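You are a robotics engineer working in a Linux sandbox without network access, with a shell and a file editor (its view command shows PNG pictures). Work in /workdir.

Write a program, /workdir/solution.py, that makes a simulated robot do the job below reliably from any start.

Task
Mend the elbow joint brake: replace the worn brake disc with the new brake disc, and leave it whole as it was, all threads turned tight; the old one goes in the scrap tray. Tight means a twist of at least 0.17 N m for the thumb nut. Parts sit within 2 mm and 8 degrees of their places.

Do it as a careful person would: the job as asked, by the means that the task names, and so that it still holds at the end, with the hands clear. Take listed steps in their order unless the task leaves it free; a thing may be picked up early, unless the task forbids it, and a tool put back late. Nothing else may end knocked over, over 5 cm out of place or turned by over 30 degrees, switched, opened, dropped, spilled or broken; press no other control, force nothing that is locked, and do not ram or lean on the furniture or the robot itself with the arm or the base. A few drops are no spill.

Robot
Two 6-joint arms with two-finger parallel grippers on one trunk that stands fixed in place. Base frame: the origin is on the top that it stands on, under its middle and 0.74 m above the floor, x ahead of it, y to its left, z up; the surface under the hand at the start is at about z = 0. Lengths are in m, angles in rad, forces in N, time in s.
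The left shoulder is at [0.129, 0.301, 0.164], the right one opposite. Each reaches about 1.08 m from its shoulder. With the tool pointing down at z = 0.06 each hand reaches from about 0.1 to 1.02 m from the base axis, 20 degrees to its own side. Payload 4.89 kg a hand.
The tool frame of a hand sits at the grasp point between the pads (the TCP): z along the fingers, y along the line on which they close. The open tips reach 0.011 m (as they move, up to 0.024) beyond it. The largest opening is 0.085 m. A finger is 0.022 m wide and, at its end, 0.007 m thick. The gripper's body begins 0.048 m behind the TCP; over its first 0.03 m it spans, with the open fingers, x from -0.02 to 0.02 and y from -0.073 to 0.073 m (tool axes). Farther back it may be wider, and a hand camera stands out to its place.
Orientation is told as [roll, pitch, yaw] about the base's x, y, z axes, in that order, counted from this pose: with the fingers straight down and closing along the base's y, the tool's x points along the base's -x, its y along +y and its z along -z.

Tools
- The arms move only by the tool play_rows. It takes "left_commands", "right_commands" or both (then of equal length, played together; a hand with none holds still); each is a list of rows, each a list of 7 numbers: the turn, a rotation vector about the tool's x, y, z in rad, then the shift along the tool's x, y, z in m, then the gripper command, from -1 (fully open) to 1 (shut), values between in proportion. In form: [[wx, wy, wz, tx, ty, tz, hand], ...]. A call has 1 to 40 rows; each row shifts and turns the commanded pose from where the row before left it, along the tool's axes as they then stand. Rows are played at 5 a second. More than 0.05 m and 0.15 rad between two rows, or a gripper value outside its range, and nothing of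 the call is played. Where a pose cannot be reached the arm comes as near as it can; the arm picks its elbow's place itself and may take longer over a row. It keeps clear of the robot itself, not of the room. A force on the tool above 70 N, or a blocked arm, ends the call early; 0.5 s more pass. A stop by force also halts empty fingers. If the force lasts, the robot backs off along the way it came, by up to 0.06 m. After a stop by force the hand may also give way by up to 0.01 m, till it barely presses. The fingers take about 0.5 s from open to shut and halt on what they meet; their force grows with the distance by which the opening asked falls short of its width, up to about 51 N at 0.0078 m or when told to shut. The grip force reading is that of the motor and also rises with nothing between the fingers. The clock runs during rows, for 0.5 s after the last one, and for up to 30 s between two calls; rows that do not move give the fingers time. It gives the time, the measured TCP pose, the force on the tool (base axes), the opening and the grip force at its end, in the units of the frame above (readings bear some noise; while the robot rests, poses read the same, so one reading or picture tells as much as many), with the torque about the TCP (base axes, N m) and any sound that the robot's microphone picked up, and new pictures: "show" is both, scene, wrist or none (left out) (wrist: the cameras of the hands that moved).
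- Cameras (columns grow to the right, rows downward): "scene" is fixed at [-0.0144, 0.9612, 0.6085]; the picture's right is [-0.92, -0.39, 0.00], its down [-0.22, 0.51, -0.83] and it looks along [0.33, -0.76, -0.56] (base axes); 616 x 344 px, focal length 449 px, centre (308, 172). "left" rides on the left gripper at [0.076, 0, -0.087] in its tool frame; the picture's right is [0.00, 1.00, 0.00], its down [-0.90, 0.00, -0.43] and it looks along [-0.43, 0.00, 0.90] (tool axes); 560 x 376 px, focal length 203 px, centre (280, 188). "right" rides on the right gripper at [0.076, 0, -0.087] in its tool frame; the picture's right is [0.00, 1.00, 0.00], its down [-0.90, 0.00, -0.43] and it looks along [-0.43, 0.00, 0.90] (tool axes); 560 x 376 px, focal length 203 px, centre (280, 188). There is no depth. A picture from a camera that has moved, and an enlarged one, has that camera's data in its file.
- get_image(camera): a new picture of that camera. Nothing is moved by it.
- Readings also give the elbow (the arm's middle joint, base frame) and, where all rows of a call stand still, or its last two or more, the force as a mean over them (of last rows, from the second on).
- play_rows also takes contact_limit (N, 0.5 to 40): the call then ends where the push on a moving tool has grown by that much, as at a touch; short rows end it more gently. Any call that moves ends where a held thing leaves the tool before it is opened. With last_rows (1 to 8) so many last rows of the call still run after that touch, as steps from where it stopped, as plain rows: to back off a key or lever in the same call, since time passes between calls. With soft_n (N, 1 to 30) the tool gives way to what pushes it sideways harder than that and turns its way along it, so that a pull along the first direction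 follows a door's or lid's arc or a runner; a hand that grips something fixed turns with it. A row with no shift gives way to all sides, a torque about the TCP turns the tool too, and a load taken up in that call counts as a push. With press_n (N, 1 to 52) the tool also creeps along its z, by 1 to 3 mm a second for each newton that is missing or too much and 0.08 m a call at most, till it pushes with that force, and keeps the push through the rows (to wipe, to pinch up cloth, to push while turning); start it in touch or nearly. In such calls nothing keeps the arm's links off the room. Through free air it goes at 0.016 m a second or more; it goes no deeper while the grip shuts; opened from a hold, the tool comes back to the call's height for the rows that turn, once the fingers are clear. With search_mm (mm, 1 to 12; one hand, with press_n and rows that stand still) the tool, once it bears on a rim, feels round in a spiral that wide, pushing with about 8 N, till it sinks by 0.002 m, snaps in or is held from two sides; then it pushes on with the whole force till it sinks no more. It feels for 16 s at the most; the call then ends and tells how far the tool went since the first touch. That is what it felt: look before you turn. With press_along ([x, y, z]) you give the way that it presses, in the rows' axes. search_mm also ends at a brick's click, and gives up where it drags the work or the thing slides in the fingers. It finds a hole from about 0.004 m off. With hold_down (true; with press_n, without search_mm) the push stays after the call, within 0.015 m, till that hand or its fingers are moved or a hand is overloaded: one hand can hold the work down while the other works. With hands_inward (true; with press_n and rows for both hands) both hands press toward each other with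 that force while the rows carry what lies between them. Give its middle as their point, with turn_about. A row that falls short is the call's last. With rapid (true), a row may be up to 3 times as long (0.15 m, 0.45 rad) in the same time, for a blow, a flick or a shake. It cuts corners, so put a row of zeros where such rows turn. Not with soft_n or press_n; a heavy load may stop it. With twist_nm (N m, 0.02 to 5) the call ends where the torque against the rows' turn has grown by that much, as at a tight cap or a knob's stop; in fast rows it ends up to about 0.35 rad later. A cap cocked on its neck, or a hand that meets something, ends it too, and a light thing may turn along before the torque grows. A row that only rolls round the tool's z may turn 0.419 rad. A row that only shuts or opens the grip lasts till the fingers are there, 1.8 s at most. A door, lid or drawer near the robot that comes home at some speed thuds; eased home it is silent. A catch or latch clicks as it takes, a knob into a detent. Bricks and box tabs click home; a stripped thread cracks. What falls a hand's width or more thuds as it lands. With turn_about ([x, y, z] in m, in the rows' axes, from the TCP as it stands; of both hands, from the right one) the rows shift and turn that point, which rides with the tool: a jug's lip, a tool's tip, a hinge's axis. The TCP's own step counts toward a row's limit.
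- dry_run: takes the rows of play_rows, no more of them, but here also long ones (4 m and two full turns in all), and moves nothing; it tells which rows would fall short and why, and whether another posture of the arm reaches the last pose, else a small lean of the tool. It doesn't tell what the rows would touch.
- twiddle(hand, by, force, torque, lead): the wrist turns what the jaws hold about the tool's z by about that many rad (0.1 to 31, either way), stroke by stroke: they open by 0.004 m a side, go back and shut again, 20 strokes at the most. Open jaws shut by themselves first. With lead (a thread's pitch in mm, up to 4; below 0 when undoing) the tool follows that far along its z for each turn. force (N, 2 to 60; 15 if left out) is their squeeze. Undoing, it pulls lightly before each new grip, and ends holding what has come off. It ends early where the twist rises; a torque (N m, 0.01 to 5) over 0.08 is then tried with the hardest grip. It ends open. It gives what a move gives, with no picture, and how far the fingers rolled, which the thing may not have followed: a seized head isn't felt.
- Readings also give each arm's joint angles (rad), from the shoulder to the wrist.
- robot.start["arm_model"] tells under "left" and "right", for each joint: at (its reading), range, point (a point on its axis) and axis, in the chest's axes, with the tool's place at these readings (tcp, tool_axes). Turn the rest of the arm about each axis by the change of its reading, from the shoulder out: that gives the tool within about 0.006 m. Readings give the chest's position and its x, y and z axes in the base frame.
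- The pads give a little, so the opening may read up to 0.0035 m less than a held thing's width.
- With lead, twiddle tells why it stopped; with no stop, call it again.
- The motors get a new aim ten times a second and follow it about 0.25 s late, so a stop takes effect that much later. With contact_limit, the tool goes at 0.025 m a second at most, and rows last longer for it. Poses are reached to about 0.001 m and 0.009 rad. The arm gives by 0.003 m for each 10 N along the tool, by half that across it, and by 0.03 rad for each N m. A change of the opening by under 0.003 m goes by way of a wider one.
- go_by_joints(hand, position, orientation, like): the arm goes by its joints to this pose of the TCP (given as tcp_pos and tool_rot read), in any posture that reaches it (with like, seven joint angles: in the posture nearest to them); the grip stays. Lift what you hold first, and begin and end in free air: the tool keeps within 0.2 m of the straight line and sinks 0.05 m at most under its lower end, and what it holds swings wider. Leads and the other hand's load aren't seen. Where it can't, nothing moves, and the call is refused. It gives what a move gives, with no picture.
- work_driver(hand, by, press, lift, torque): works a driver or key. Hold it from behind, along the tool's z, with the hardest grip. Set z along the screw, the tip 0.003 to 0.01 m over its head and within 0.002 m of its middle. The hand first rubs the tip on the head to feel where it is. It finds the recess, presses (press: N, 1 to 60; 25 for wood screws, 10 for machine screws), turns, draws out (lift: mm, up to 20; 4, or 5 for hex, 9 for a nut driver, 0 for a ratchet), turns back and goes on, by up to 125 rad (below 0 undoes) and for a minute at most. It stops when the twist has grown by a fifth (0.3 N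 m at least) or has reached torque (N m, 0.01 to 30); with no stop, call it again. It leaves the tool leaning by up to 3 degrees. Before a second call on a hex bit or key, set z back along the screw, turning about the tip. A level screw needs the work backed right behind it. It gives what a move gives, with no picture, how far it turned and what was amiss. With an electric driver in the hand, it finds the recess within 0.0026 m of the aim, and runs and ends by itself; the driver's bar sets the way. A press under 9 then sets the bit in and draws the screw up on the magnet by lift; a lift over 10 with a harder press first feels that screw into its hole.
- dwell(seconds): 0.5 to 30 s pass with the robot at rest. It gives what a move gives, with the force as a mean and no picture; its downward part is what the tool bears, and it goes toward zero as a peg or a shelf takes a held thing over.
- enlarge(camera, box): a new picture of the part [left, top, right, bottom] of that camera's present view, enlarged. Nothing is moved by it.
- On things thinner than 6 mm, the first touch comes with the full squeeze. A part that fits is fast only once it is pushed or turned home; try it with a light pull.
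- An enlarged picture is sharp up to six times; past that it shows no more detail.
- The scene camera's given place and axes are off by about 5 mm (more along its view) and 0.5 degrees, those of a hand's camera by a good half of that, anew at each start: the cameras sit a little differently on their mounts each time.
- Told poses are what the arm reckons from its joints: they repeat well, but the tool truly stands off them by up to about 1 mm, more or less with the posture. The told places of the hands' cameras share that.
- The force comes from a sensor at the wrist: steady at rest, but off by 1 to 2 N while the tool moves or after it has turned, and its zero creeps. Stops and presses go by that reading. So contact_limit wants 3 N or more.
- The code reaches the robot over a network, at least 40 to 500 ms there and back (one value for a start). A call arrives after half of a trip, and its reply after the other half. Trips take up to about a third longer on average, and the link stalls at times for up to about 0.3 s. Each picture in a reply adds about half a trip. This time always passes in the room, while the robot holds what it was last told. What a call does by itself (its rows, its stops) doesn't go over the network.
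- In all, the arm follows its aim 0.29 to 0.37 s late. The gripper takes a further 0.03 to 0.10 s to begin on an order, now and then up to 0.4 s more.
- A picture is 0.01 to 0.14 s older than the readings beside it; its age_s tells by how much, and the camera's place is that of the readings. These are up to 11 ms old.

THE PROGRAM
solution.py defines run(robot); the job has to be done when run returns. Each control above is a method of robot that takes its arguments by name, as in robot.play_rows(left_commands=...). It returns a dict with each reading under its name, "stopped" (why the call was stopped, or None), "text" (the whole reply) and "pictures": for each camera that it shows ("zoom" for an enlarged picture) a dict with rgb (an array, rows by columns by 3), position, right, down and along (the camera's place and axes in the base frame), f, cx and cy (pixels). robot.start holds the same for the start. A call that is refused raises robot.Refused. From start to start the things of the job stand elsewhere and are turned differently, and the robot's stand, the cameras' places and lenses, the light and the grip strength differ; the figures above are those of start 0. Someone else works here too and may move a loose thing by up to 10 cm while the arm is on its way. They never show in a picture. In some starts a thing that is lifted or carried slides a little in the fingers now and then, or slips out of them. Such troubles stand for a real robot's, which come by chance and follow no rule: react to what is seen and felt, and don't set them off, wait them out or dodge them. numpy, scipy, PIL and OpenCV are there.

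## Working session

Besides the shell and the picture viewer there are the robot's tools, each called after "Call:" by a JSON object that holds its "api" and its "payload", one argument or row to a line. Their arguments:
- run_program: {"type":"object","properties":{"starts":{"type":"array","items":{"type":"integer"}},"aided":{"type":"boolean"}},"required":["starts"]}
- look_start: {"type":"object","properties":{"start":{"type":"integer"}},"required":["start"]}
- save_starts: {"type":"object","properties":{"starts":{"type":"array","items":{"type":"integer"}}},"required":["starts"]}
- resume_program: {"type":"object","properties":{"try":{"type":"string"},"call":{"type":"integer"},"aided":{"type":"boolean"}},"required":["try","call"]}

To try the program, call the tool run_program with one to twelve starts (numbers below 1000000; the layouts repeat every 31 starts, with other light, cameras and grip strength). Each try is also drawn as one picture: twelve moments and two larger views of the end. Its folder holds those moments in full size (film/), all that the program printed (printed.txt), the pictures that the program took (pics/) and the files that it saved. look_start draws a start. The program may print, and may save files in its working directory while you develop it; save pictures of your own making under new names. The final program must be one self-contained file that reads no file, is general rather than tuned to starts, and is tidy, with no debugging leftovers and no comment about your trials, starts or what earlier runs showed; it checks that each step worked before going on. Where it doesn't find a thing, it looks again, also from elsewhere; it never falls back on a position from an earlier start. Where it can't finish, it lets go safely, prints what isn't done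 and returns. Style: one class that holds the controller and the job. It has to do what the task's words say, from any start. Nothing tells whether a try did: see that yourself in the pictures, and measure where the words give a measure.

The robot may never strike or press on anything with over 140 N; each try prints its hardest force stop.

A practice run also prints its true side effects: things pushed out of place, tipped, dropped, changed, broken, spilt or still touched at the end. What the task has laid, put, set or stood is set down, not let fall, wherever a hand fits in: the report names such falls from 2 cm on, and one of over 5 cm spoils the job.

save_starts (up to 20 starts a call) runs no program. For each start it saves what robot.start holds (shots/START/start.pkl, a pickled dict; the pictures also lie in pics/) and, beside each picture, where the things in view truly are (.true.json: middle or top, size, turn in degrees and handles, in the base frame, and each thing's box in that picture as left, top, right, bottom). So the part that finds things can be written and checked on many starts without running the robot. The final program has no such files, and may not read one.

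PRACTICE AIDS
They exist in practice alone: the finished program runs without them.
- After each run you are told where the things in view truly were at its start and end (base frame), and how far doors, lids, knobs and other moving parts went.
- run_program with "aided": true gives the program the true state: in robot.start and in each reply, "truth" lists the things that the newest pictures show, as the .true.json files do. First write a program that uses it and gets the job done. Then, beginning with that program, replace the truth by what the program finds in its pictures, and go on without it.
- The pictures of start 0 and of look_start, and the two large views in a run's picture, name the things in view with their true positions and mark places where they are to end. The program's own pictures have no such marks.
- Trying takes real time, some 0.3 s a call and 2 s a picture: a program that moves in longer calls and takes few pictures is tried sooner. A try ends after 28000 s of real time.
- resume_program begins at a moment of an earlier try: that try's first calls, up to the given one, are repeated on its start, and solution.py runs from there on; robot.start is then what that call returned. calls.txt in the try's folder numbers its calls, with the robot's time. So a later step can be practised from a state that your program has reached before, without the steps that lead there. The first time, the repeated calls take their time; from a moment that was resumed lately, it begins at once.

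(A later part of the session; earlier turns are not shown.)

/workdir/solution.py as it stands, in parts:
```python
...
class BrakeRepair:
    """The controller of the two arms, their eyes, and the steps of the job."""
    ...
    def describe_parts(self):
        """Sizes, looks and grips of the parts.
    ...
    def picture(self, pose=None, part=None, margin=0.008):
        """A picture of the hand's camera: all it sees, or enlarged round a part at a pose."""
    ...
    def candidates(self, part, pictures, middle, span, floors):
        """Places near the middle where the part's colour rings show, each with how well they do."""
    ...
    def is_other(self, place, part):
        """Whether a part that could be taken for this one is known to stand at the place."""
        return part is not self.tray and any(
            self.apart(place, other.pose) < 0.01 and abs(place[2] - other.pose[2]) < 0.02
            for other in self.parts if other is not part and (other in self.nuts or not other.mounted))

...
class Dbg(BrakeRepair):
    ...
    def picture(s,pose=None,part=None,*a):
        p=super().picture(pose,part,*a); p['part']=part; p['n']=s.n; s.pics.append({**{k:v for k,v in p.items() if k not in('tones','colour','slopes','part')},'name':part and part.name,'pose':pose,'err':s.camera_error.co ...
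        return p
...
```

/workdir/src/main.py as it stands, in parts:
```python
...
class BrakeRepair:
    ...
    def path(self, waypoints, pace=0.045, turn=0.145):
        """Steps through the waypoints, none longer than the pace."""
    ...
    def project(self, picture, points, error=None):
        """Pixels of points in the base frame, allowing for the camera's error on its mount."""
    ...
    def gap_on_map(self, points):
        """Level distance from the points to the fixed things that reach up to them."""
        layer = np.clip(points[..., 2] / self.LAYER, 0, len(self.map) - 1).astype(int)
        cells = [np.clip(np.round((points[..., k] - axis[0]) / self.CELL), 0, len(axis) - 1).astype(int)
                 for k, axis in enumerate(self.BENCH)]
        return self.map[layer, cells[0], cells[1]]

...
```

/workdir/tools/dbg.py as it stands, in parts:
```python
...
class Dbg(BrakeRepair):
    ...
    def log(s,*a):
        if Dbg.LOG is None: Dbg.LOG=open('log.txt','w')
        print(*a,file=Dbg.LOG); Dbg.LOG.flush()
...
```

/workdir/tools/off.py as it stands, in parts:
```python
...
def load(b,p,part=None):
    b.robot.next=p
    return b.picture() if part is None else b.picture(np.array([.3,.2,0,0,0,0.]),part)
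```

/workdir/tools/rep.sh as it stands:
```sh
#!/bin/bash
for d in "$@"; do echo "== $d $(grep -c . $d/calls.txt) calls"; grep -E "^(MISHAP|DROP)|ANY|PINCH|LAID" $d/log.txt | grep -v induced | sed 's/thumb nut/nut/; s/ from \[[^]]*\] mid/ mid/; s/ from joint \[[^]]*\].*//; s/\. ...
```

```bash
cd /workdir && N=40 W=160 tools/rep.sh runs/025_start2; grep -n "STEP\|MISHAP\|DROP" runs/025_start2/log.txt | cut -c1-200 | tail -30
```

```text
== runs/025_start2 749 calls
DROP first nut
   ANY 141 first nut mid [260.6, 179.8, 9.5] tilt 91 share 0.21 T [0.26, 0.179, 0.012] t90
   PINCH first nut w=22.8/22.8 hand tilt 22 room
   LAID first nut tilt 2 hand 68 low 2.9 at
   ANY 183 first nut mid [252.3, 17.5, 6.1] tilt 1 share 0.28 T [0.252, 0.017, 0.008] t0
DROP magnet
   ANY 288 magnet mid [376.5, 137.6, 11.1] tilt 1 share 0.22 T [0.376, 0.137, 0.012] t0
MISHAP call 312 the right arm fell short of its pose: out of reach
   LAID worn disc tilt 0 hand 0 low 0.2 at
   ANY 342 worn disc mid [294.1, 376.5, 6.4] tilt 1 share 0.23 T [0.294, 0.376, 0.008] t0
MISHAP call 362 the worn disc is not where it was expected
   ANY 387 worn disc mid [248.5, 424.3, 6.2] tilt 2 share 0.24 T [0.249, 0.424, 0.008] t0
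MISHAP call 413 the right arm fell short of its pose: out of reach
   LAID worn disc tilt 0 hand 0 low -0.0 at
   ANY 445 worn disc mid [293.3, 375.4, 6.8] tilt 0 share 0.24 T [0.293, 0.375, 0.008] t0
DROP worn disc
   ANY 498 worn disc mid [287.3, 371.5, 6.7] tilt 1 share 0.20 T [0.287, 0.371, 0.008] t0
MISHAP call 528 the right arm fell short of its pose: out of reach
   LAID worn disc tilt 0 hand 0 low 0.0 at
   ANY 558 worn disc mid [293.7, 376, 6.7] tilt 0 share 0.22 T [0.294, 0.375, 0.008] t0
MISHAP call 586 the right arm fell short of its pose: out of reach
   ANY 616 worn disc mid [263.6, 256.1, 65.3] tilt 17 share 0.00 T [0.267, 0.543, 0.012] t180
   ANY 628 worn disc mid [379.7, 137.1, 15.8] tilt 11 share 0.00 T [0.267, 0.543, 0.012] t180
   ANY 641 worn disc mid [422.3, 467.4, 26.7] tilt 52 share 0.02 T [0.267, 0.543, 0.012] t180
   ANY 669 worn disc mid [406.4, 153.6, 26.9] tilt 89 share 0.02 T [0.267, 0.543, 0.012] t180
   ANY 683 worn disc mid [121.6, 373.9, 26.7] tilt 125 share 0.03 T [0.267, 0.543, 0.012] t180
   ANY 697 worn disc mid [378.4, 137.9, -1.4] tilt 13 share 0.00 T [0.267, 0.543, 0.012] t180
   ANY 709 worn disc mid [141.9, 419.5, 26.4] tilt 88 share 0.02 T [0.267, 0.543, 0.012] t180
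   ANY 730 worn disc mid [141.4, 414.3, 35] tilt 89 share 0.02 T [0.267, 0.543, 0.012] t180
MISHAP call 748 the worn disc is not to be seen
1:STEP survey [] call 0
9:STEP measure_joint ['cover', ''] call 17
17:STEP remove ['cover'] call 26
30:STEP measure_joint ['brake', ''] call 40
46:STEP remove ['first thumb nut'] call 60
101:DROP first thumb nut from joint [-6.0, -55.0, 105.0] TRUE [0.26, 0.179, 0.012] y179.0 t90 [-0.003, 0.026]
102:MISHAP call 116 (induced) the first thumb nut slipped
138:STEP remove ['second thumb nut'] call 189
200:STEP remove ['magnet'] call 251
210:DROP magnet from joint [82.0, -139.0, 104.0] TRUE [0.376, 0.137, 0.012] y12.0 t0 [0.0, 0.024]
211:MISHAP call 263 (induced) the magnet slipped
222:STEP scrap ['worn disc'] call 294
233:MISHAP call 312 the right arm fell short of its pose: out of reach
256:MISHAP call 362 the worn disc is not where it was expected
279:MISHAP call 413 the right arm fell short of its pose: out of reach
312:DROP worn disc from joint [21.0, 99.0, 105.0] TRUE [0.287, 0.371, 0.008] y-86.0 t0 [0.0, 0.016]
313:MISHAP call 473 (induced) the worn disc slipped
340:MISHAP call 528 the right arm fell short of its pose: out of reach
370:MISHAP call 586 the right arm fell short of its pose: out of reach
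433:MISHAP call 748 the worn disc is not to be seen
434:STEP let_go [] call 748
```

```bash
cd /workdir && sed -n 222,260p runs/025_start2/log.txt | cut -c1-230; echo ...; sed -n 355,385p runs/025_start2/log.txt | cut -c1-260
```

```text
STEP scrap ['worn disc'] call 294
 299 t476 r find_standing/travel n8  p=240.1,411.0,169.7 r=-0.004,-0.005,2.777 F=1,-0,1 Tz=-0.03 w=85.2
   FIT 301 find_standing scrap tray [285.1, 517.8, 0.0] [0.0, 0.0, 82.0] d=[-2.4, -1.1, 0.0] share 0.62 TRUE [0.286, 0.521, 0.011] y-98.0 t0 [0.0, 0.022]
 304 t479 r grasp/travel n9  p=273.4,275.6,133.7 r=-0.000,0.003,1.576 F=-0,0,-0 Tz=-0.02 w=85.2
 305 t480 r travel/set_fingers n1  p=273.5,275.7,133.9 r=-0.000,0.003,1.576 F=-0,0,-1 Tz=-0.02 w=46.0
 306 t482 r grasp/travel n4 conta=8 p=273.5,275.6,119.0 r=-0.000,0.003,1.576 F=0,0,1 Tz=0.0 w=46.0
 307 t483 r go_down/settle n1  p=273.7,275.6,113.8 r=-0.000,0.003,1.576 F=0,0,1 Tz=0.0 w=46.0
 308 t485 r grasp/go_down n8 conta=6 p=273.5,275.6,83.5 r=-0.000,0.003,1.576 F=0,-0,0 Tz=0.05 w=46.0
 309 t486 r close_on/set_fingers n1  p=273.5,275.6,83.6 r=-0.000,0.003,1.576 F=-0,0,0 Tz=0.02 w=28.0
 310 t490 r lift/lift n14 conta=30 p=273.8,275.6,139.1 r=-0.000,0.003,1.576 F=0,0,-1 Tz=-0.02 w=28.0
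 312 t493 r set_down/travel n10  p=282.3,501.5,137.7 r=0.180,-0.067,1.213 F=0,0,-1 Tz=0.01 w=28.0 right hand out of reach, approached as far as the arm can: row 10 (row 10: joint 3 at its end (1 is at the shoulder); short by 0.01 
MISHAP call 312 the right arm fell short of its pose: out of reach
 318 t495 r set_down/travel n6  p=293.9,376.0,137.4 r=0.000,0.000,1.909 F=0,0,-0 Tz=-0.02 w=28.0
 319 t500 r set_down/travel n23 conta=8 p=294.0,376.0,45.6 r=0.000,0.000,1.908 F=0,-1,-0 Tz=0.03 w=28.0
 320 t502 r park/set_down n7 conta=4 p=294.2,376.3,34.2 r=0.000,0.000,1.908 F=-0,0,1 Tz=-0.02 w=28.0 stopped in row 6 
 321 t503 r release/set_fingers n1  p=294.2,376.3,34.2 r=0.000,0.000,1.908 F=0,1,0 Tz=-0.02 w=45.6
 322 t504 r release/back_off n3  p=293.8,376.0,70.2 r=0.002,-0.000,1.908 F=-0,0,-1 Tz=-0.04 w=45.6
   LAID worn disc tilt 0 hand 0 low 0.2 at [294.0, 376.0]
 327 t506 r find_lying/travel n2  p=293.8,375.8,134.0 r=0.002,-0.000,1.908 F=0,0,-1 Tz=-0.02 w=45.6
 328 t508 r find_lying/travel n6  p=293.2,376.0,170.0 r=0.001,-0.003,1.126 F=-1,1,-2 Tz=-0.03 w=45.6
 329 t509 r travel/set_fingers n1  p=293.1,376.0,169.9 r=0.001,-0.003,1.126 F=-1,1,-2 Tz=-0.02 w=85.2
 332 t512 r find_lying/travel n11  p=293.2,376.0,169.7 r=0.001,0.002,2.700 F=1,0,0 Tz=-0.04 w=85.2
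 335 t518 r find_lying/travel n26  p=293.4,375.9,169.8 r=-0.001,-0.006,-0.976 F=-5,2,-5 Tz=0.04 w=85.2
 341 t523 r examine/travel n15  p=293.5,376.1,169.6 r=0.002,-0.001,1.127 F=-1,0,-2 Tz=-0.01 w=85.2
 344 t526 r examine/travel n11  p=293.5,376.1,170.1 r=-0.001,0.003,2.700 F=1,0,-0 Tz=-0.03 w=85.2
 347 t532 r examine/travel n26  p=293.7,376.0,169.6 r=-0.003,0.001,-0.974 F=-5,2,-5 Tz=0.05 w=85.2
   ANY 342 worn disc from [294.0, 376.0, -1.0] mid [294.1, 376.5, 6.4] tilt 1 share 0.23 9.9s TRUE [0.294, 0.376, 0.008] y-74.0 t0 [0.0, 0.016]
 353 t548 r find_standing/travel n26  p=241.5,405.7,170.0 r=0.000,0.001,2.770 F=1,-0,0 Tz=-0.02 w=85.2
   FIT 355 find_standing scrap tray [285.3, 518.2, 0.0] [0.0, 0.0, 82.1] d=[-1.8, -1.6, 0.0] share 0.61 TRUE [0.286, 0.521, 0.011] y-98.0 t0 [0.0, 0.022]
   unreachable [0.28, 0.505, 0.077, 0.186, -0.073, -0.374]
 359 t551 r grasp/travel n7  p=293.9,376.9,133.6 r=0.000,0.000,1.843 F=-0,0,0 Tz=-0.01 w=85.2
 360 t552 r travel/set_fingers n1  p=293.1,376.3,133.8 r=0.000,0.000,1.843 F=-0,0,-0 Tz=0.0 w=46.4
 361 t556 r grasp/travel n17 conta=8 p=293.8,376.6,68.5 r=0.000,0.000,1.843 F=0,0,0 Tz=0.01 w=46.4
   FIT 362 inspect worn disc [290.0, 380.8, 0.0] [0.0, 0.0, 52.8] d=[-4.1, 4.1, 0.0] share 0.12 TRUE [0.257, 0.415, 0.008] y-74.0 t0 [0.0, 0.016]
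MISHAP call 362 the worn disc is not where it was expected
 363 t558 r free_hand/set_fingers n1  p=293.8,376.7,68.5 r=0.000,0.000,1.843 F=-0,0,-0 Tz=0.01 w=58.4
 372 t559 r find_lying/travel n2  p=293.7,376.9,133.7 r=0.000,0.000,1.843 F=0,0,-1 Tz=-0.02 w=58.4
 373 t561 r find_lying/travel n5  p=293.6,376.6,170.3 r=0.001,-0.000,1.120 F=-1,1,-1 Tz=0.0 w=58.4
 374 t562 r travel/set_fingers n1  p=293.6,376.6,170.2 r=0.000,0.000,1.120 F=-1,1,-2 Tz=-0.01 w=85.2
...
   ANY 558 worn disc from [294.0, 374.0, 2.0] mid [293.7, 376.0, 6.7] tilt 0 share 0.22 12.1s TRUE [0.294, 0.375, 0.008] y-86.0 t0 [0.0, 0.016]
 569 t831 r find_standing/travel n26  p=241.8,406.3,170.3 r=-0.001,-0.004,2.777 F=2,-1,1 Tz=-0.06 w=85.2
   FIT 571 find_standing scrap tray [285.4, 518.0, 0.0] [0.0, 0.0, 82.0] d=[-1.9, -0.2, 0.0] share 0.62 TRUE [0.286, 0.521, 0.011] y-98.0 t0 [0.0, 0.022]
   unreachable [0.28, 0.505, 0.077, 0.186, -0.073, -0.374]
 575 t835 r grasp/travel n12  p=293.8,376.0,133.8 r=-0.001,0.003,1.120 F=0,-0,-0 Tz=0.0 w=85.2
 576 t836 r travel/set_fingers n1  p=293.9,376.0,133.7 r=-0.001,0.003,1.120 F=-0,0,-0 Tz=-0.01 w=46.4
 577 t840 r grasp/travel n17 conta=8 p=293.5,375.6,69.4 r=-0.001,0.003,1.120 F=0,-1,0 Tz=0.01 w=46.4
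   FIT 578 inspect worn disc [293.7, 375.7, 0.0] [0.0, 0.0, 34.5] d=[-0.0, -0.3, 0.0] share 0.74 TRUE [0.294, 0.375, 0.008] y-86.0 t0 [0.0, 0.016]
 579 t842 r go_down/settle n1  p=293.6,375.4,64.1 r=-0.001,0.003,1.120 F=0,-0,-0 Tz=0.01 w=46.4
 580 t844 r grasp/go_down n8 conta=6 p=293.6,375.8,34.2 r=-0.001,0.003,1.120 F=0,-0,0 Tz=0.0 w=46.4
 581 t846 r close_on/set_fingers n1  p=293.6,375.8,34.3 r=-0.001,0.003,1.120 F=0,-0,0 Tz=-0.01 w=28.0
 582 t847 r lift/lift n4 conta=30 p=293.8,375.6,46.2 r=-0.001,0.003,1.120 F=-0,0,-1 Tz=-0.03 w=28.0
   unreachable [0.28, 0.505, 0.077, 0.186, -0.073, -0.374]
 585 t849 r set_down/travel n4  p=293.7,375.4,139.3 r=-0.001,0.003,1.120 F=0,0,-1 Tz=-0.03 w=28.0
 586 t852 r set_down/travel n12  p=284.0,499.2,138.5 r=0.173,-0.070,2.635 F=2,-0,1 Tz=0.04 w=28.0 right hand out of reach, approached as far as the arm can: row 12 (row 12: joint 3 at its end (1 is at the shoulder); short by 0.012 m and 0.122 rad)
MISHAP call 586 the right arm fell short of its pose: out of reach
   unreachable [0.395, -0.076, 0.35, 0.0, 0.0, 0.519]
 588 t855 r _run_code/free_hand n12 conta=5 p=304.8,467.7,151.3 r=0.162,-0.063,2.523 F=-0,0,-0 Tz=-0.02 w=0.0 stopped in row 12 the held thing left the tool
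 589 t856 r free_hand/set_fingers n1  p=304.6,467.7,151.5 r=0.162,-0.063,2.523 F=-0,0,-0 Tz=-0.02 w=12.0
   unreachable [0.395, -0.076, 0.35, 0.0, 0.0, 0.519]
 591 t859 r _run_code/free_hand n11 conta=5 p=324.0,433.4,163.1 r=0.154,-0.058,2.405 F=-0,0,0 Tz=0.0 w=12.0
   unreachable [0.395, -0.076, 0.35, 0.0, 0.0, 0.519]
 593 t862 r _run_code/free_hand n10 conta=5 p=340.4,400.2,174.5 r=0.146,-0.055,2.290 F=0,0,0 Tz=0.0 w=12.0
 600 t866 r find_lying/travel n16  p=320.3,353.8,170.9 r=0.001,-0.002,0.112 F=-3,1,-3 Tz=0.0 w=12.0
 601 t868 r travel/set_fingers n1  p=320.2,353.9,170.7 r=0.001,-0.002,0.112 F=-3,1,-3 Tz=0.01 w=85.2
 604 t869 r find_lying/travel n1  p=320.2,353.9,170.7 r=0.001,-0.002,0.112 F=-3,1,-3 Tz=0.02 w=85.2
 605 t874 r find_lying/travel n22  p=319.8,353.6,170.4 r=-0.000,0.002,-3.020 F=1,-0,0 Tz=-0.03 w=85.2
 608 t875 r find_lying/travel n1  p=319.8,353.6,170.5 r=-0.000,0.002,-3.021 F=0,-1,0 Tz=-0.03 w=85.2
 609 t882 r find_lying/travel n29  p=292.3,389.5,170.9 r=-0.001,-0.003,-0.942 F=-5,1,-5 Tz=0.04 w=85.2
 615 t886 r examine/travel n15  p=258.8,251.2,170.2 r=0.004,-0.008,1.091 F=-1,0,-2 Tz=-0.01 w=85.2
 618 t889 r examine/travel n11  p=258.6,251.5,170.0 r=0.001,-0.003,-0.485 F=-4,0,-4 Tz=0.03 w=85.2
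```

```bash
cd /workdir && cat > tools/pp.py <<'EOF'
import sys,pickle,cv2,numpy as np
run=sys.argv[1]; lo,hi=int(sys.argv[2]),int(sys.argv[3]); full=len(sys.argv)>4 and sys.argv[4]=='full'
P=[p for p in pickle.load(open(f'runs/{run}/pics.pkl','rb')) if lo<=p.get('n',0)<=hi and (not full or p['name'] is None)]
print([(p['n'],p['who'],p['name']) for p in P])
ims=[]
for p in P[:12]:
    im=cv2.resize(p['rgb'],(560,376)); im=im.copy(); cv2.putText(im,str(p['n']),(4,18),0,.6,(255,0,0),2); ims.append(im)
while len(ims)%3: ims.append(np.zeros_like(ims[0]))
cv2.imwrite('v/pp.png',np.vstack([np.hstack(ims[i:i+3]) for i in range(0,len(ims),3)])[...,::-1])
EOF
python tools/pp.py 025_start2 595 665 full
```

```text
[(602, 'find_lying', None), (606, 'find_lying', None), (610, 'find_lying', None), (651, 'find_lying', None), (654, 'find_lying', None), (657, 'find_lying', None), (660, 'find_lying', None), (663, 'find_lying', None)]
```

View /workdir/v/pp.png

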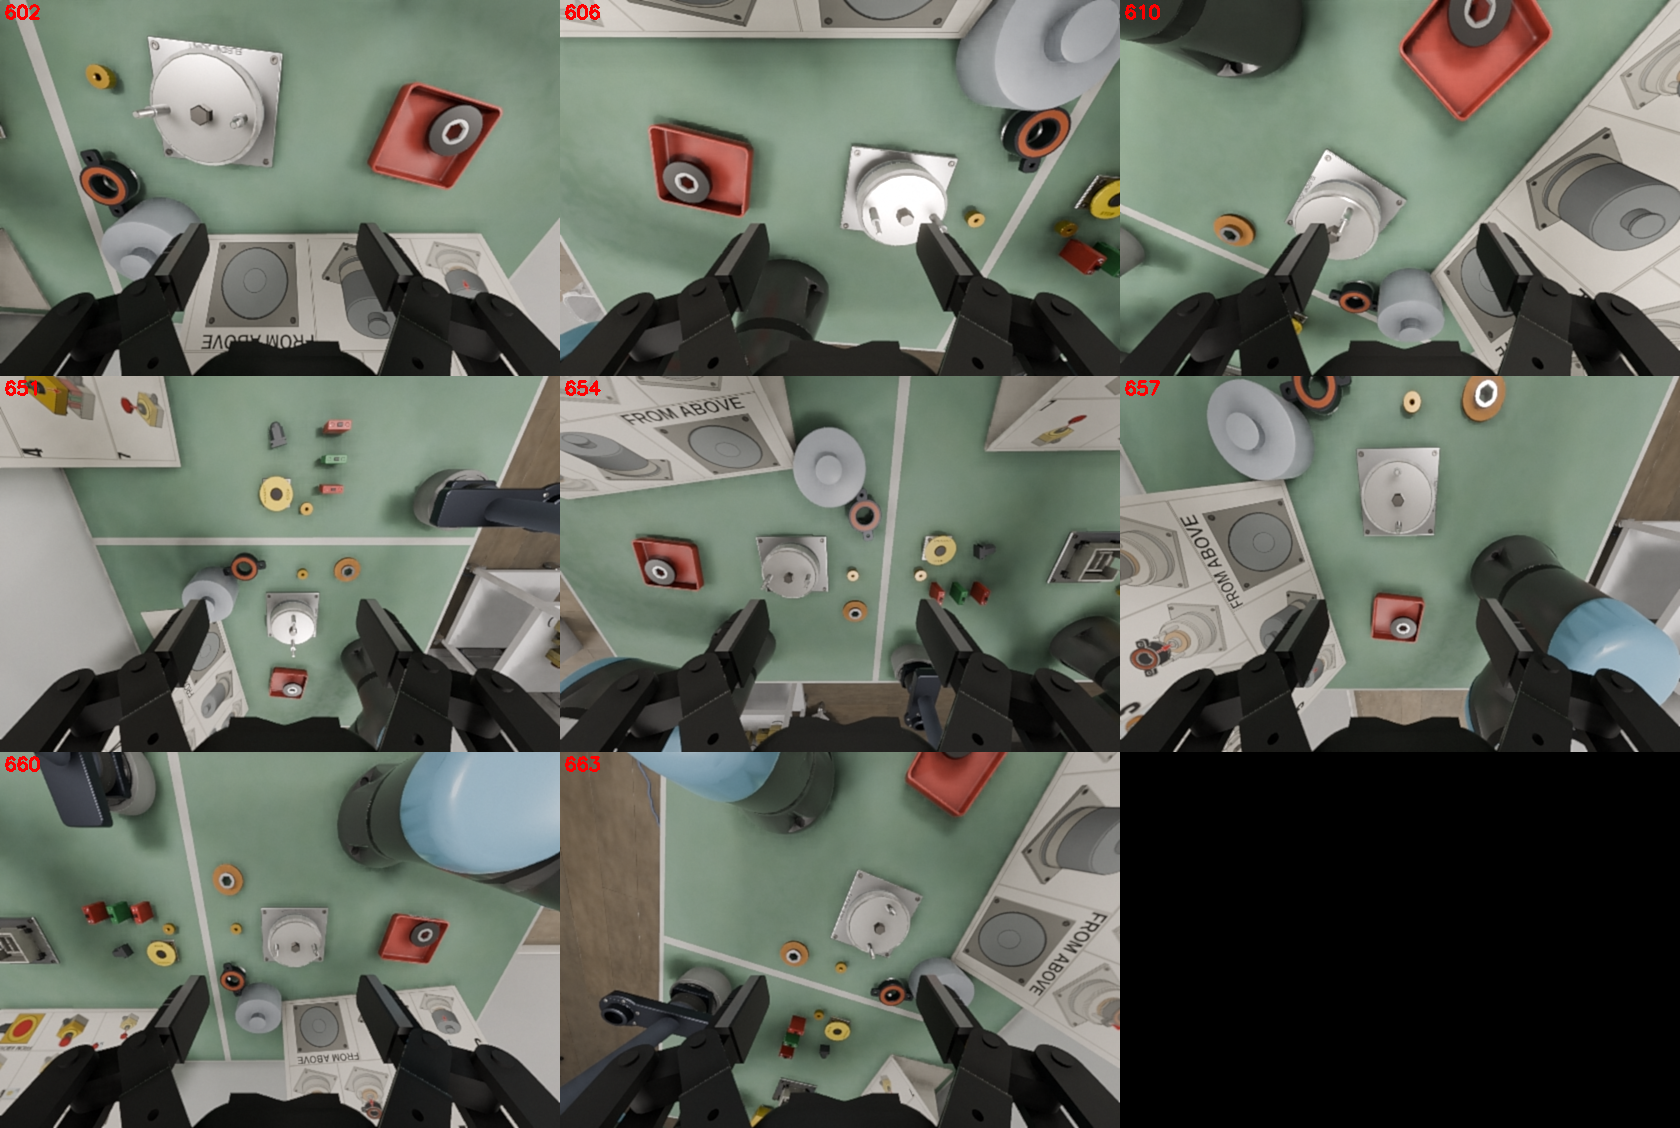

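```bash
cd /workdir && cat tools/cases2.py; cat tools/tv2.py; ls tools; ls v/*.pkl; python - <<'EOF'
import pickle
P=pickle.load(open('/workdir/runs/025_start2/pics.pkl','rb'))
p=[p for p in P if p['n']==602][0]
print(p.keys()); print(p['truth'])
EOF
```

```text
# all groups of close-ups by find_lying: true ones that are not upright (and some upright), and false ones
import sys,glob; sys.path[:0]=['tools','.']
import pickle,numpy as np
out=[]
for run in sorted(sum([glob.glob('runs/'+g) for g in sys.argv[2:]],[])):
    P=pickle.load(open(run+'/pics.pkl','rb')); groups=[]
    for p in P:
        if p['who'] in('find_lying','examine') and p['name']:
            if groups and np.allclose(groups[-1][-1]['pose'],p['pose']) and p['n']-groups[-1][-1]['n']<6: groups[-1].append(p)
            else: groups.append([p])
    seen=[]
    for g in groups:
        name=g[0]['name']; key={'cover':'cover','magnet':'magnet','worn disc':'worn','new disc':'new brake'}.get(name,'nut')
        T=[t for p in g for t in p['truth'] or [] if key in t['name'] and 'centre' in t]
        t=min(T,key=lambda t:np.hypot(*(np.array(t['centre'][:2])-g[0]['pose'][:2]))) if T else None
        d=np.hypot(*(np.array(t['centre'][:2])-g[0]['pose'][:2])) if t else 1
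        false=d>(.075 if key=='cover' else .05)
        c=g[0]['pose'][:3] if false else t['centre']
        if any(n==name and np.linalg.norm(np.subtract(c,s))<(.02 if false else .003) for n,s in seen): continue
        seen.append((name,c))
        out.append(dict(run=run.split('/')[1],n=g[0]['n'],name=name,centre=list(c),tilt=-1 if false else t.get('tilt'),yaw=0 if false else t.get('yaw'),place=g[0]['pose'],pics=[{k:v for k,v in p.items() if k!='truth'} for p in g]))
print(len(out),'false',sum(c['tilt']<0 for c in out))
pickle.dump(out,open(sys.argv[1],'wb'))
import sys,time; sys.path[:0]=['tools','.']
from nutdim import *
from multiprocessing import Pool
C=pickle.load(open(sys.argv[1],'rb'))
def setup(c):
    b=BrakeRepair.__new__(BrakeRepair); b.describe_parts(); b.map=None; b.hand='right'; b.arms={'right':SimpleNamespace(offsets=[])}
    b.box=lambda *a:None; b.tool_in=lambda q:np.zeros(6); b.told_tool=lambda:np.zeros(6); pics=[]
    for p in c['pics']:
        b.mat_colour=p['mat']; b.camera_error=p['err']; b.call=lambda *a,**k:{'pictures':{'zoom':p}}; pics.append(b.picture(None,b.cover))
    part=[p for p in b.parts if p.name==c['name']][0]; part.lost=True; b.gap=lambda p,*a:np.ones(1); b.is_other=lambda *a:False
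    return b,pics,part
def tone(b,pics,part,pose):
    mid=np.array([0,0,part.height/2]); pts=b.placed(mid+.8*(part.hull-mid),pose[None])
    return np.mean([b.sample(p['tones'][part.looks[-1][0][0]],b.project(p,pts)) for p in pics])
def one(k):
    c=C[k]; b,pics,part=setup(c); place=c['place']; t=time.process_time()
    floors=np.arange(max(place[2]-.03,-.004),place[2]+.03,.003)
    cs=b.candidates(part,pics,place,part.radius+.04,floors)
    if not cs: return k,None,f"{k} {c['name']} t{c['tilt']} no candidate"
    pose,share=b.fit_any_way(pics,part,cs[0][0]); mid=b.compose(pose,part.height/2*b.Z)
    ims=[]
    for p in pics[:3]:
        im=p['rgb'].copy()
        for u in b.outline(p,b.contours(p,part,pose),pose[None])[0][0]:
            if abs(u).max()<3000: cv2.circle(im,tuple(int(x) for x in np.round(u*16)),24,(255,0,255),-1,cv2.LINE_AA,4)
        cv2.putText(im,f'{k} {share:.2f}',(4,52),0,.8,(255,0,0),2); ims.append(im)
    cv2.imwrite(f'v/case{k}.png',np.hstack(ims)[...,::-1])
    e=(mid[:3]-c['centre'])*1000; bad=c['tilt']>=0 and (np.linalg.norm(e)>3 or abs(np.degrees(b.tilt(pose))-c['tilt'])>6)
    return k,(pose,share,bad),f"{k:2d} {c['name'][-6:]:6s} t{c['tilt']:3d} got {np.degrees(b.tilt(pose)):3.0f} e={np.round(e).astype(int).tolist()} col {cs[0][1]:.2f} share {share:.2f} tone {tone(b,pics,part,pose):.2f} {time.process_time()-t:.0f}s {'BAD' if bad else ''}"
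if __name__=='__main__':
    cv2.setNumThreads(1)
    ks=[int(a) for a in sys.argv[2:]] or range(len(C)); R={}
    with Pool(2) as p:
        for k,r,l in p.imap(one,ks): print(l,flush=True); R[k]=r
    pickle.dump(R,open('v/fits.pkl','wb'))
base.py
cal1.py
cases.py
cases2.py
col.py
d2.py
d3.py
dbg.py
dim1.py
dims.py
e1.py
e2.py
e3.py
ed.py
lag.py
lag2.py
lay.py
lg.sh
mont.py
near.py
nutdim.py
off.py
pp.py
rank.py
rank2.py
rep.sh
showmap.py
slips.py
t1.py
t2.py
t3.py
t4.py
tg.py
tv.py
tv2.py
tv3.py
tv4.py
vis.py
v/all.pkl
v/c25.pkl
v/cases.pkl
v/cases_a.pkl
v/cases_b.pkl
v/fits.pkl
v/true.pkl
dict_keys(['position', 'right', 'down', 'along', 'f', 'cx', 'cy', 'age_s', 'rgb', 'n', 'name', 'pose', 'err', 'mat', 'tool', 'truth', 'who', 'held', 'in_hand'])
[{'name': 'new brake disc', 'centre': [0.156, 0.148, 0.008], 'size': [0.056, 0.056, 0.016], 'yaw': 178.0, 'tilt': 0, 'foot_top_z': [0.0, 0.016]}, {'name': 'brake magnet', 'centre': [0.376, 0.137, 0.012], 'size': [0.092, 0.058, 0.024], 'yaw': 12.0, 'tilt': 0, 'foot_top_z': [0.0, 0.024]}, {'name': 'thumb nut', 'centre': [0.253, 0.155, 0.008], 'size': [0.023, 0.023, 0.015], 'yaw': -95.0, 'tilt': 0, 'foot_top_z': [0.0, 0.015]}, {'name': 'joint cover', 'centre': [0.45, 0.195, 0.039], 'size': [0.105, 0.105, 0.078], 'yaw': -28.0, 'tilt': 0, 'foot_top_z': [0.0, 0.078]}, {'name': 'worn brake disc', 'centre': [0.267, 0.543, 0.012], 'size': [0.056, 0.056, 0.016], 'yaw': -35.0, 'tilt': 180, 'foot_top_z': [0.004, 0.02]}, {'name': 'scrap', 'top': [0.28, 0.523, 0.004], 'size': [0.104, 0.094], 'yaw': -98.0}, {'name': 'scrap tray', 'centre': [0.28, 0.523, 0.011], 'size': [0.11, 0.1, 0.022], 'yaw': -98.0, 'tilt': 0, 'foot_top_z': [0.0, 0.022]}, {'name': 'leaflet', 'centre': [0.526, 0.467, 0.133], 'size': [0.42, 0.193, 0.265], 'yaw': -84.0, 'tilt':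 0, 'foot_top_z': [0.0, 0.265]}, {'name': 'legend plate', 'centre': [0.308, -0.01, 0.018], 'size': [0.058, 0.058, 0.003], 'yaw': -90.0, 'tilt': 0, 'foot_top_z': [0.016, 0.019]}, {'name': 'red contact block', 'centre': [0.213, -0.02, 0.022], 'size': [0.012, 0.034, 0.044], 'yaw': -90.0, 'tilt': 0, 'foot_top_z': [0.0, 0.044]}]
```

```bash
cd /workdir && cat tools/nutdim.py | head -20; cat > tools/mkc.py <<'EOF'
# groups of full pictures taken in find_lying, with the state and the truth
import sys,glob,re,pickle; sys.path[:0]=['tools','.','src']
import numpy as np
from main import BrakeRepair as B
out=[]
KEY={'cover':'cover','magnet':'magnet','worn disc':'worn','new disc':'new brake'}
for run in sorted(sum([glob.glob('runs/'+g) for g in sys.argv[2:]],[])):
    try: P=pickle.load(open(run+'/pics.pkl','rb')); S=pickle.load(open(run+'/states.pkl','rb'))
    except Exception as e: continue
    steps=[(int(m[2]),m[1]) for m in re.finditer(r"STEP \w+ \['([^']*)'.*call (\d+)",open(run+'/log.txt').read())]
    groups=[]; last=None
    for p in P:
        if p['who']=='find_lying' and p['name'] is None:
            kind=1 if np.abs(B.VIEWPOINTS[:,:3]-p['tool'][:3]).max(1).min()<.004 else 2 if np.abs(B.MORE_VIEWPOINTS[:,:3]-p['tool'][:3]).max(1).min()<.004 else 0
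            if last==kind and p['n']-groups[-1][1][-1]['n']<8: groups[-1][1].append(p)
            else: groups.append((kind,[p]))
            last=kind
        else: last=None
    for kind,g in groups:
        n=g[0]['n']; names=[nm for c,nm in steps if c<=n]
        if not names: continue
        name=names[-1]; st=pickle.loads(S[max(k for k in S if k<=n)])
        part=[q for q in st['parts'] if q.name==name]
        if not part: continue
        part=part[0]; T=[t for p in g for t in p['truth'] or [] if KEY.get(name,'thumb nut') in t['name'] and 'centre' in t]
        if 'nut' in name:
            o=[q for q in st['nuts'] if q is not part][0]
            T=[t for t in T if np.hypot(*(np.array(t['centre'][:2])-o.pose[:2]))>.01]
        if not T: continue
        # where the search was centred
        mid=np.mean([p['tool'] for p in g],axis=0) if kind==0 else part.pose
        out.append(dict(run=run[5:],n=n,kind=kind,name=name,true=T[0],map=st['map'].astype(np.float16),joint=st['joint'],poses={q.name:(q.pose,q.mounted) for q in (*st['parts'],st['tray'],st['housing'])},pics=[{k:v for k,v in p.items() if k!='truth'} for p in g]))
seen=set(); keep=[]
for c in out:
    k=(c['run'],c['kind'],c['name'],tuple(np.round(np.array(c['true']['centre'])*200)))
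    if k not in seen: seen.add(k); keep.append(c)
print(len(out),len(keep))
pickle.dump(keep,open(sys.argv[1],'wb'))
EOF
python tools/mkc.py v/cand.pkl '022_*' '023_*' '024_*' '025_*'; ls -la v/cand.pkl; free -g
```

```text
import pickle,numpy as np,sys,cv2
sys.path.insert(0,'.')
from solution import *
np.set_printoptions(suppress=True,linewidth=200)
def offline(run,n=0):
    st=pickle.load(open(f'runs/{run}/states.pkl','rb')); k=max(x for x in st if x<=n)
    b=BrakeRepair.__new__(BrakeRepair); b.describe_parts(); fresh=dict(b.__dict__); b.__dict__.update(pickle.loads(st[k]))
    for name in('cover','magnet','worn_disc','new_disc','tray'):
        getattr(b,name).__dict__.update({a:v for a,v in fresh[name].__dict__.items() if a not in('pose','mounted','lost','in_hand')})
    for o,f in zip(b.nuts,fresh['nuts']): o.__dict__.update({a:v for a,v in f.__dict__.items() if a not in('pose','mounted','lost','in_hand')})
    P={p['n']:p for p in pickle.load(open(f'runs/{run}/pics.pkl','rb'))}
    def pic(n):
        p=P[n]; b.mat_colour=p['mat']; b.camera_error=p['err']
        b.call=lambda *a,**k:{'pictures':{'zoom':p,b.hand:p}}; b.box=lambda *a:None
        b.tool_in=lambda q:np.zeros(6); b.told_tool=lambda:np.zeros(6)
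        return b.picture(None,b.cover)
    return b,P,pic
if __name__=='__main__':
    b,P,pic=offline('021_start13',170)
    pics=[pic(n) for n in(269,272,275)]; nut=b.nuts[1]
               total        used        free      shared  buff/cache   available
Mem:               3           0           2           0           0           3
Swap:              0           0           0Traceback (most recent call last):
  File "/workdir/tools/mkc.py", line 32, in <module>
    out.append(dict(run=run[5:],n=n,kind=kind,name=name,true=T[0],map=st['map'].astype(np.float16),joint=st['joint'],poses={q.name:(q.pose,q.mounted) for q in (*st['parts'],st['tray'],st['housing'])},pics=[{k:v for k,v in p.items() if k!='truth'} for p in g]))
                                                                                                                                                                                        ~~^^^^^^^^^^^
KeyError: 'housing'
ls: cannot access 'v/cand.pkl': No such file or directory
```

```bash
cd /workdir && python - <<'EOF'
s=open('tools/mkc.py').read()
s=s.replace("(*st['parts'],st['tray'],st['housing'])","(*st['parts'],st['tray'])")
s=s.replace("        out.append(dict(","        c=(dict(")
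s=s[:s.index("seen=set()")]
s=s.replace("out=[]","out=[]; seen=set(); import os; os.makedirs(sys.argv[1],exist_ok=True)")
s+="""        k=(c['run'],c['kind'],c['name'],tuple(np.round(np.array(c['true']['centre'])*200)))
        if k not in seen:
            seen.add(k); c['mid']=mid; pickle.dump(c,open(f"{sys.argv[1]}/{c['run']}_{n}.pkl",'wb'))
print(len(seen))
"""
open('tools/mkc.py','w').write(s)
EOF
python tools/mkc.py v/cand '022_*' '023_*' '024_*' '025_*'; du -sh v/cand; df -h /workdir | tail -1
cat > tools/tc.py <<'EOF'
import sys,glob,pickle,time; sys.path[:0]=['tools','.']
from solution import *
from multiprocessing import Pool
def setup(c):
    b=BrakeRepair.__new__(BrakeRepair); b.describe_parts(); b.map=c['map'].astype(np.float32); b.hand='right'; b.arms={'right':SimpleNamespace(offsets=[])}
    b.joint=c['joint']; b.housing.pose=b.joint
    for q in (*b.parts,b.tray): q.pose,q.mounted=c['poses'][q.name]
    b.box=lambda *a:None; b.tool_in=lambda q:np.zeros(6); b.told_tool=lambda:np.zeros(6); pics=[]
    for p in c['pics']:
        b.mat_colour=p['mat']; b.camera_error=p['err']; b.call=lambda *a,**k:{'pictures':{'zoom':p}}; pics.append(b.picture(None,b.cover))
    part=[p for p in b.parts if p.name==c['name']][0]; part.lost=True; part.mounted=False
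    if c['kind']==0: part.pose=c['mid']*(1,1,0,0,0,0)
    return b,pics,part
def places_of(b,pics,part):
    if hasattr(b,'likely_places'): return b.likely_places(part,pics)
    places=b.candidates(part,pics,part.pose,0.5,[0])+b.candidates(part,pics,b.joint,0.09,np.arange(2,10)/100)
    return sorted(places,key=lambda e:-e[1])
def one(f):
    c=pickle.load(open(f,'rb')); b,pics,part=setup(c); t=time.process_time()
    places=[p for p in places_of(b,pics,part) if not b.is_other(p[0],part)]
    T=np.array(c['true']['centre']); d=[np.hypot(*(p[0][:2]-T[:2])) for p in places]
    ok=[i for i,x in enumerate(d) if x<.012+.6*part.radius]
    rank=ok[0] if ok else 9
    return c['name'],rank,f"{f[7:-4]:16s} k{c['kind']} {c['name'][-6:]:6s} t{c['true']['tilt']:3d} z{T[2]*1000:3.0f} dj{np.hypot(*(T[:2]-b.joint[:2]))*1000:4.0f} rank {rank} {[round(float(p[1]),2) for p in places[:5]]} {time.process_time()-t:.1f}s"
if __name__=='__main__':
    cv2.setNumThreads(1); F=sorted(sum([glob.glob(f'v/cand/{g}.pkl') for g in sys.argv[1:] or ['*']],[])); R={}
    with Pool(2) as p:
        for name,rank,l in p.imap(one,F):
            R.setdefault(name.split()[-1] if 'disc' not in name else name,[]).append(rank)
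            if rank>0 or len(F)<12: print(l,flush=True)
    for k,v in R.items(): print(k,len(v),np.bincount(v).tolist())
EOF
time OMP_NUM_THREADS=1 python tools/tc.py
```

```text
194
541M	v/cand
/dev/vda        252G   12G   70G  15% /
022_start10_177  k0 mb nut t  0 z 96 dj  36 rank 9 [0.43, 0.41, 0.39, 0.2, 0.19] 0.2s
022_start11_553  k0 cover  t171 z 41 dj 352 rank 9 [0.27, 0.24, 0.23, 0.2, 0.11] 0.2s
022_start11_610  k1 cover  t175 z 40 dj 352 rank 9 [0.26, 0.25, 0.2, 0.17, 0.13] 0.4s
022_start11_673  k2 cover  t180 z 39 dj 353 rank 9 [0.34, 0.27, 0.25, 0.22, 0.17] 0.2s
022_start11_722  k0 cover  t180 z 39 dj 353 rank 9 [0.27, 0.24, 0.23, 0.2, 0.11] 0.2s
022_start11_779  k1 cover  t180 z 39 dj 353 rank 9 [0.26, 0.25, 0.2, 0.17, 0.13] 0.4s
022_start12_143  k0 mb nut t180 z  8 dj 249 rank 1 [0.81, 0.75, 0.61, 0.6, 0.38] 0.2s
022_start12_272  k0 magnet t  0 z 12 dj 126 rank 9 [0.56, 0.53, 0.44, 0.41, 0.11] 0.5s
022_start12_460  k0 w disc t 16 z 67 dj   2 rank 9 [0.19, 0.17, 0.1] 0.3s
022_start15_101  k1 cover  t 90 z 53 dj 297 rank 1 [0.27, 0.24, 0.19, 0.18, 0.11] 0.4s
022_start15_324  k0 magnet t  0 z 12 dj 156 rank 2 [0.47, 0.45, 0.42, 0.27, 0.14] 0.5s
022_start15_44   k0 cover  t 90 z 53 dj 297 rank 4 [0.35, 0.21, 0.18, 0.15, 0.13] 0.2s
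022_start17_245  k0 magnet t  0 z 12 dj 295 rank 9 [0.67, 0.46, 0.32, 0.17] 0.5s
022_start17_527  k0 magnet t  0 z 70 dj   0 rank 9 [0.72, 0.46, 0.26, 0.23, 0.13] 0.5s
022_start2_120   k0 mb nut t 90 z-728 dj1005 rank 9 [0.44, 0.39, 0.38, 0.35, 0.29] 0.2s
022_start6_100   k1 cover  t180 z 39 dj 237 rank 9 [0.25, 0.24, 0.22, 0.19] 0.4s
022_start6_163   k2 cover  t180 z 39 dj 237 rank 9 [0.37, 0.28, 0.25, 0.24, 0.18] 0.2s
022_start6_43    k0 cover  t180 z 39 dj 237 rank 9 [0.27, 0.24, 0.19, 0.17, 0.12] 0.2s
022_start9_340   k2 magnet t 64 z 31 dj 154 rank 9 [0.33, 0.31, 0.25, 0.1] 0.5s
022_start9_42    k0 cover  t  0 z 84 dj   1 rank 9 [0.45, 0.35, 0.28, 0.26, 0.24] 0.2s
024_start12_191  k0 magnet t  0 z 12 dj 238 rank 9 [0.67, 0.64, 0.55, 0.46, 0.38] 0.5s
024_start12_248  k1 magnet t  0 z 12 dj 238 rank 4 [0.53, 0.52, 0.4, 0.32, 0.3] 0.8s
024_start12_299  k2 magnet t  0 z 12 dj 238 rank 9 [0.59, 0.58, 0.4, 0.29] 0.5s
024_start14_284  k0 magnet t180 z 12 dj 189 rank 3 [0.48, 0.47, 0.47, 0.46, 0.31] 0.5s
024_start19_42   k0 cover  t180 z 39 dj 214 rank 1 [0.38, 0.36, 0.26, 0.22, 0.17] 0.2s
024_start6_260   k0 mb nut t  0 z 96 dj  36 rank 3 [0.78, 0.74, 0.7, 0.64, 0.33] 0.2s
024_start7_42    k0 cover  t180 z 39 dj 229 rank 1 [0.38, 0.38, 0.26, 0.24, 0.14] 0.2s
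025_start11_129  k0 mb nut t133 z 79 dj   1 rank 4 [0.6, 0.58, 0.56, 0.53, 0.27] 0.2s
025_start11_174  k1 mb nut t133 z 79 dj   1 rank 4 [0.62, 0.59, 0.59, 0.58, 0.29] 0.3s
025_start11_213  k2 mb nut t133 z 79 dj   1 rank 5 [0.65, 0.64, 0.64, 0.62, 0.59] 0.2s
025_start12_439  k0 magnet t  0 z 12 dj 135 rank 1 [0.77, 0.71, 0.46, 0.46, 0.37] 0.5s
025_start18_261  k0 mb nut t 90 z-728 dj2341 rank 9 [0.58, 0.51, 0.48, 0.23, 0.2] 0.2s
025_start2_276   k0 magnet t  0 z 12 dj 173 rank 9 [0.76, 0.47, 0.44, 0.44, 0.39] 0.5s
025_start2_602   k0 n disc t180 z 12 dj 267 rank 9 [0.33, 0.31, 0.21, 0.2, 0.17] 0.3s
025_start2_651   k1 n disc t180 z 12 dj 267 rank 9 [0.22, 0.21, 0.17, 0.17] 0.5s
025_start2_718   k2 n disc t180 z 12 dj 267 rank 9 [0.21, 0.2, 0.19, 0.19] 0.3s
025_start6_113   k1 cover  t180 z 39 dj 211 rank 2 [0.23, 0.23, 0.2, 0.18, 0.18] 0.4s
025_start6_165   k2 cover  t180 z 39 dj 211 rank 9 [0.37, 0.29, 0.26, 0.25, 0.22] 0.2s
025_start6_423   k2 cover  t 90 z 53 dj 238 rank 1 [0.31, 0.31, 0.27, 0.22, 0.2] 0.2s
025_start6_49    k0 cover  t180 z 39 dj 211 rank 1 [0.3, 0.28, 0.28, 0.19, 0.17] 0.2s
025_start7_130   k0 mb nut t 90 z 76 dj   3 rank 4 [0.53, 0.44, 0.39, 0.34, 0.34] 0.2s
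025_start7_163   k1 mb nut t 90 z 76 dj   3 rank 4 [0.44, 0.43, 0.41, 0.4, 0.29] 0.3s
025_start7_214   k2 mb nut t 90 z 76 dj   3 rank 1 [0.64, 0.53, 0.51, 0.4, 0.4] 0.2s
025_start9_154   k1 cover  t 90 z 53 dj 303 rank 2 [0.37, 0.31, 0.28, 0.26, 0.23] 0.2s
025_start9_207   k2 cover  t 90 z 53 dj 303 rank 3 [0.43, 0.37, 0.3, 0.25, 0.22] 0.2s
025_start9_427   k2 cover  t 90 z 53 dj 295 rank 2 [0.3, 0.29, 0.27, 0.26, 0.15] 0.2s
nut 53 [42, 2, 0, 1, 4, 1, 0, 0, 0, 3]
magnet 41 [30, 1, 1, 1, 1, 0, 0, 0, 0, 7]
cover 61 [41, 5, 3, 1, 1, 0, 0, 0, 0, 10]
new disc 17 [16, 0, 0, 0, 0, 0, 0, 0, 0, 1]
worn disc 22 [19, 0, 0, 0, 0, 0, 0, 0, 0, 3]
real	0m35.325s
user	0m58.736s
sys	0m6.997s
```

```bash
cd /workdir && cat > tools/tc2.py <<'EOF'
import sys; sys.path[:0]=['tools','.']
from tc import *
rows=[]
for name in sys.argv[1:]:
    c=pickle.load(open(f'v/cand/{name}.pkl','rb')); b,pics,part=setup(c); T=np.array(c['true']['centre'])
    print(name,c['name'],T,'map gap',b.gap_on_map(np.array([[*T[:2],.05]])),'mid',np.round(part.pose[:2],3))
    ims=[]
    for p in pics[:5]:
        u=b.project(p,T[None])[0]; im=p['rgb'].copy(); t=p['tones'][part.looks[-1][0][0]]
        inside=(u>0).all() and u[0]<560 and u[1]<376
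        x0,y0=np.clip(u.astype(int)-50,0,(460,276)); crop=im[y0:y0+100,x0:x0+100]; m=np.uint8(t[y0:y0+100,x0:x0+100,None]*np.ones(3)*255)
        tile=cv2.resize(np.hstack([crop,m]),None,fx=1.6,fy=1.6)
        if not inside: tile=tile//4
        ims.append(tile)
    while len(ims)<5: ims.append(np.zeros_like(ims[0]))
    row=np.hstack(ims); cv2.putText(row,name,(4,14),0,.5,(255,0,0),1); rows.append(row)
cv2.imwrite('v/pp.png',np.vstack(rows)[...,::-1])
EOF
python tools/tc2.py 025_start2_602 025_start2_651 025_start2_276 024_start12_191 024_start12_248 022_start17_245 022_start6_43 025_start6_165
```

```text
025_start2_602 worn disc [0.267 0.543 0.012] map gap [0.14978027] mid [0.311 0.366]
025_start2_651 worn disc [0.267 0.543 0.012] map gap [0.14978027] mid [0.307 0.473]
025_start2_276 magnet [0.376 0.137 0.012] map gap [0.13391113] mid [0.356 0.137]
024_start12_191 magnet [0.519 0.09  0.012] map gap [0.08190918] mid [0.367 0.166]
024_start12_248 magnet [0.519 0.09  0.012] map gap [0.08190918] mid [0.367 0.166]
022_start17_245 magnet [0.133 0.015 0.012] map gap [0.07092285] mid [0.283 0.347]
022_start6_43 cover [0.131 0.085 0.039] map gap [0.10888672] mid [0.228 0.252]
025_start6_165 cover [0.062 0.256 0.039] map gap [0.08001709] mid [0.197 0.243]
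```

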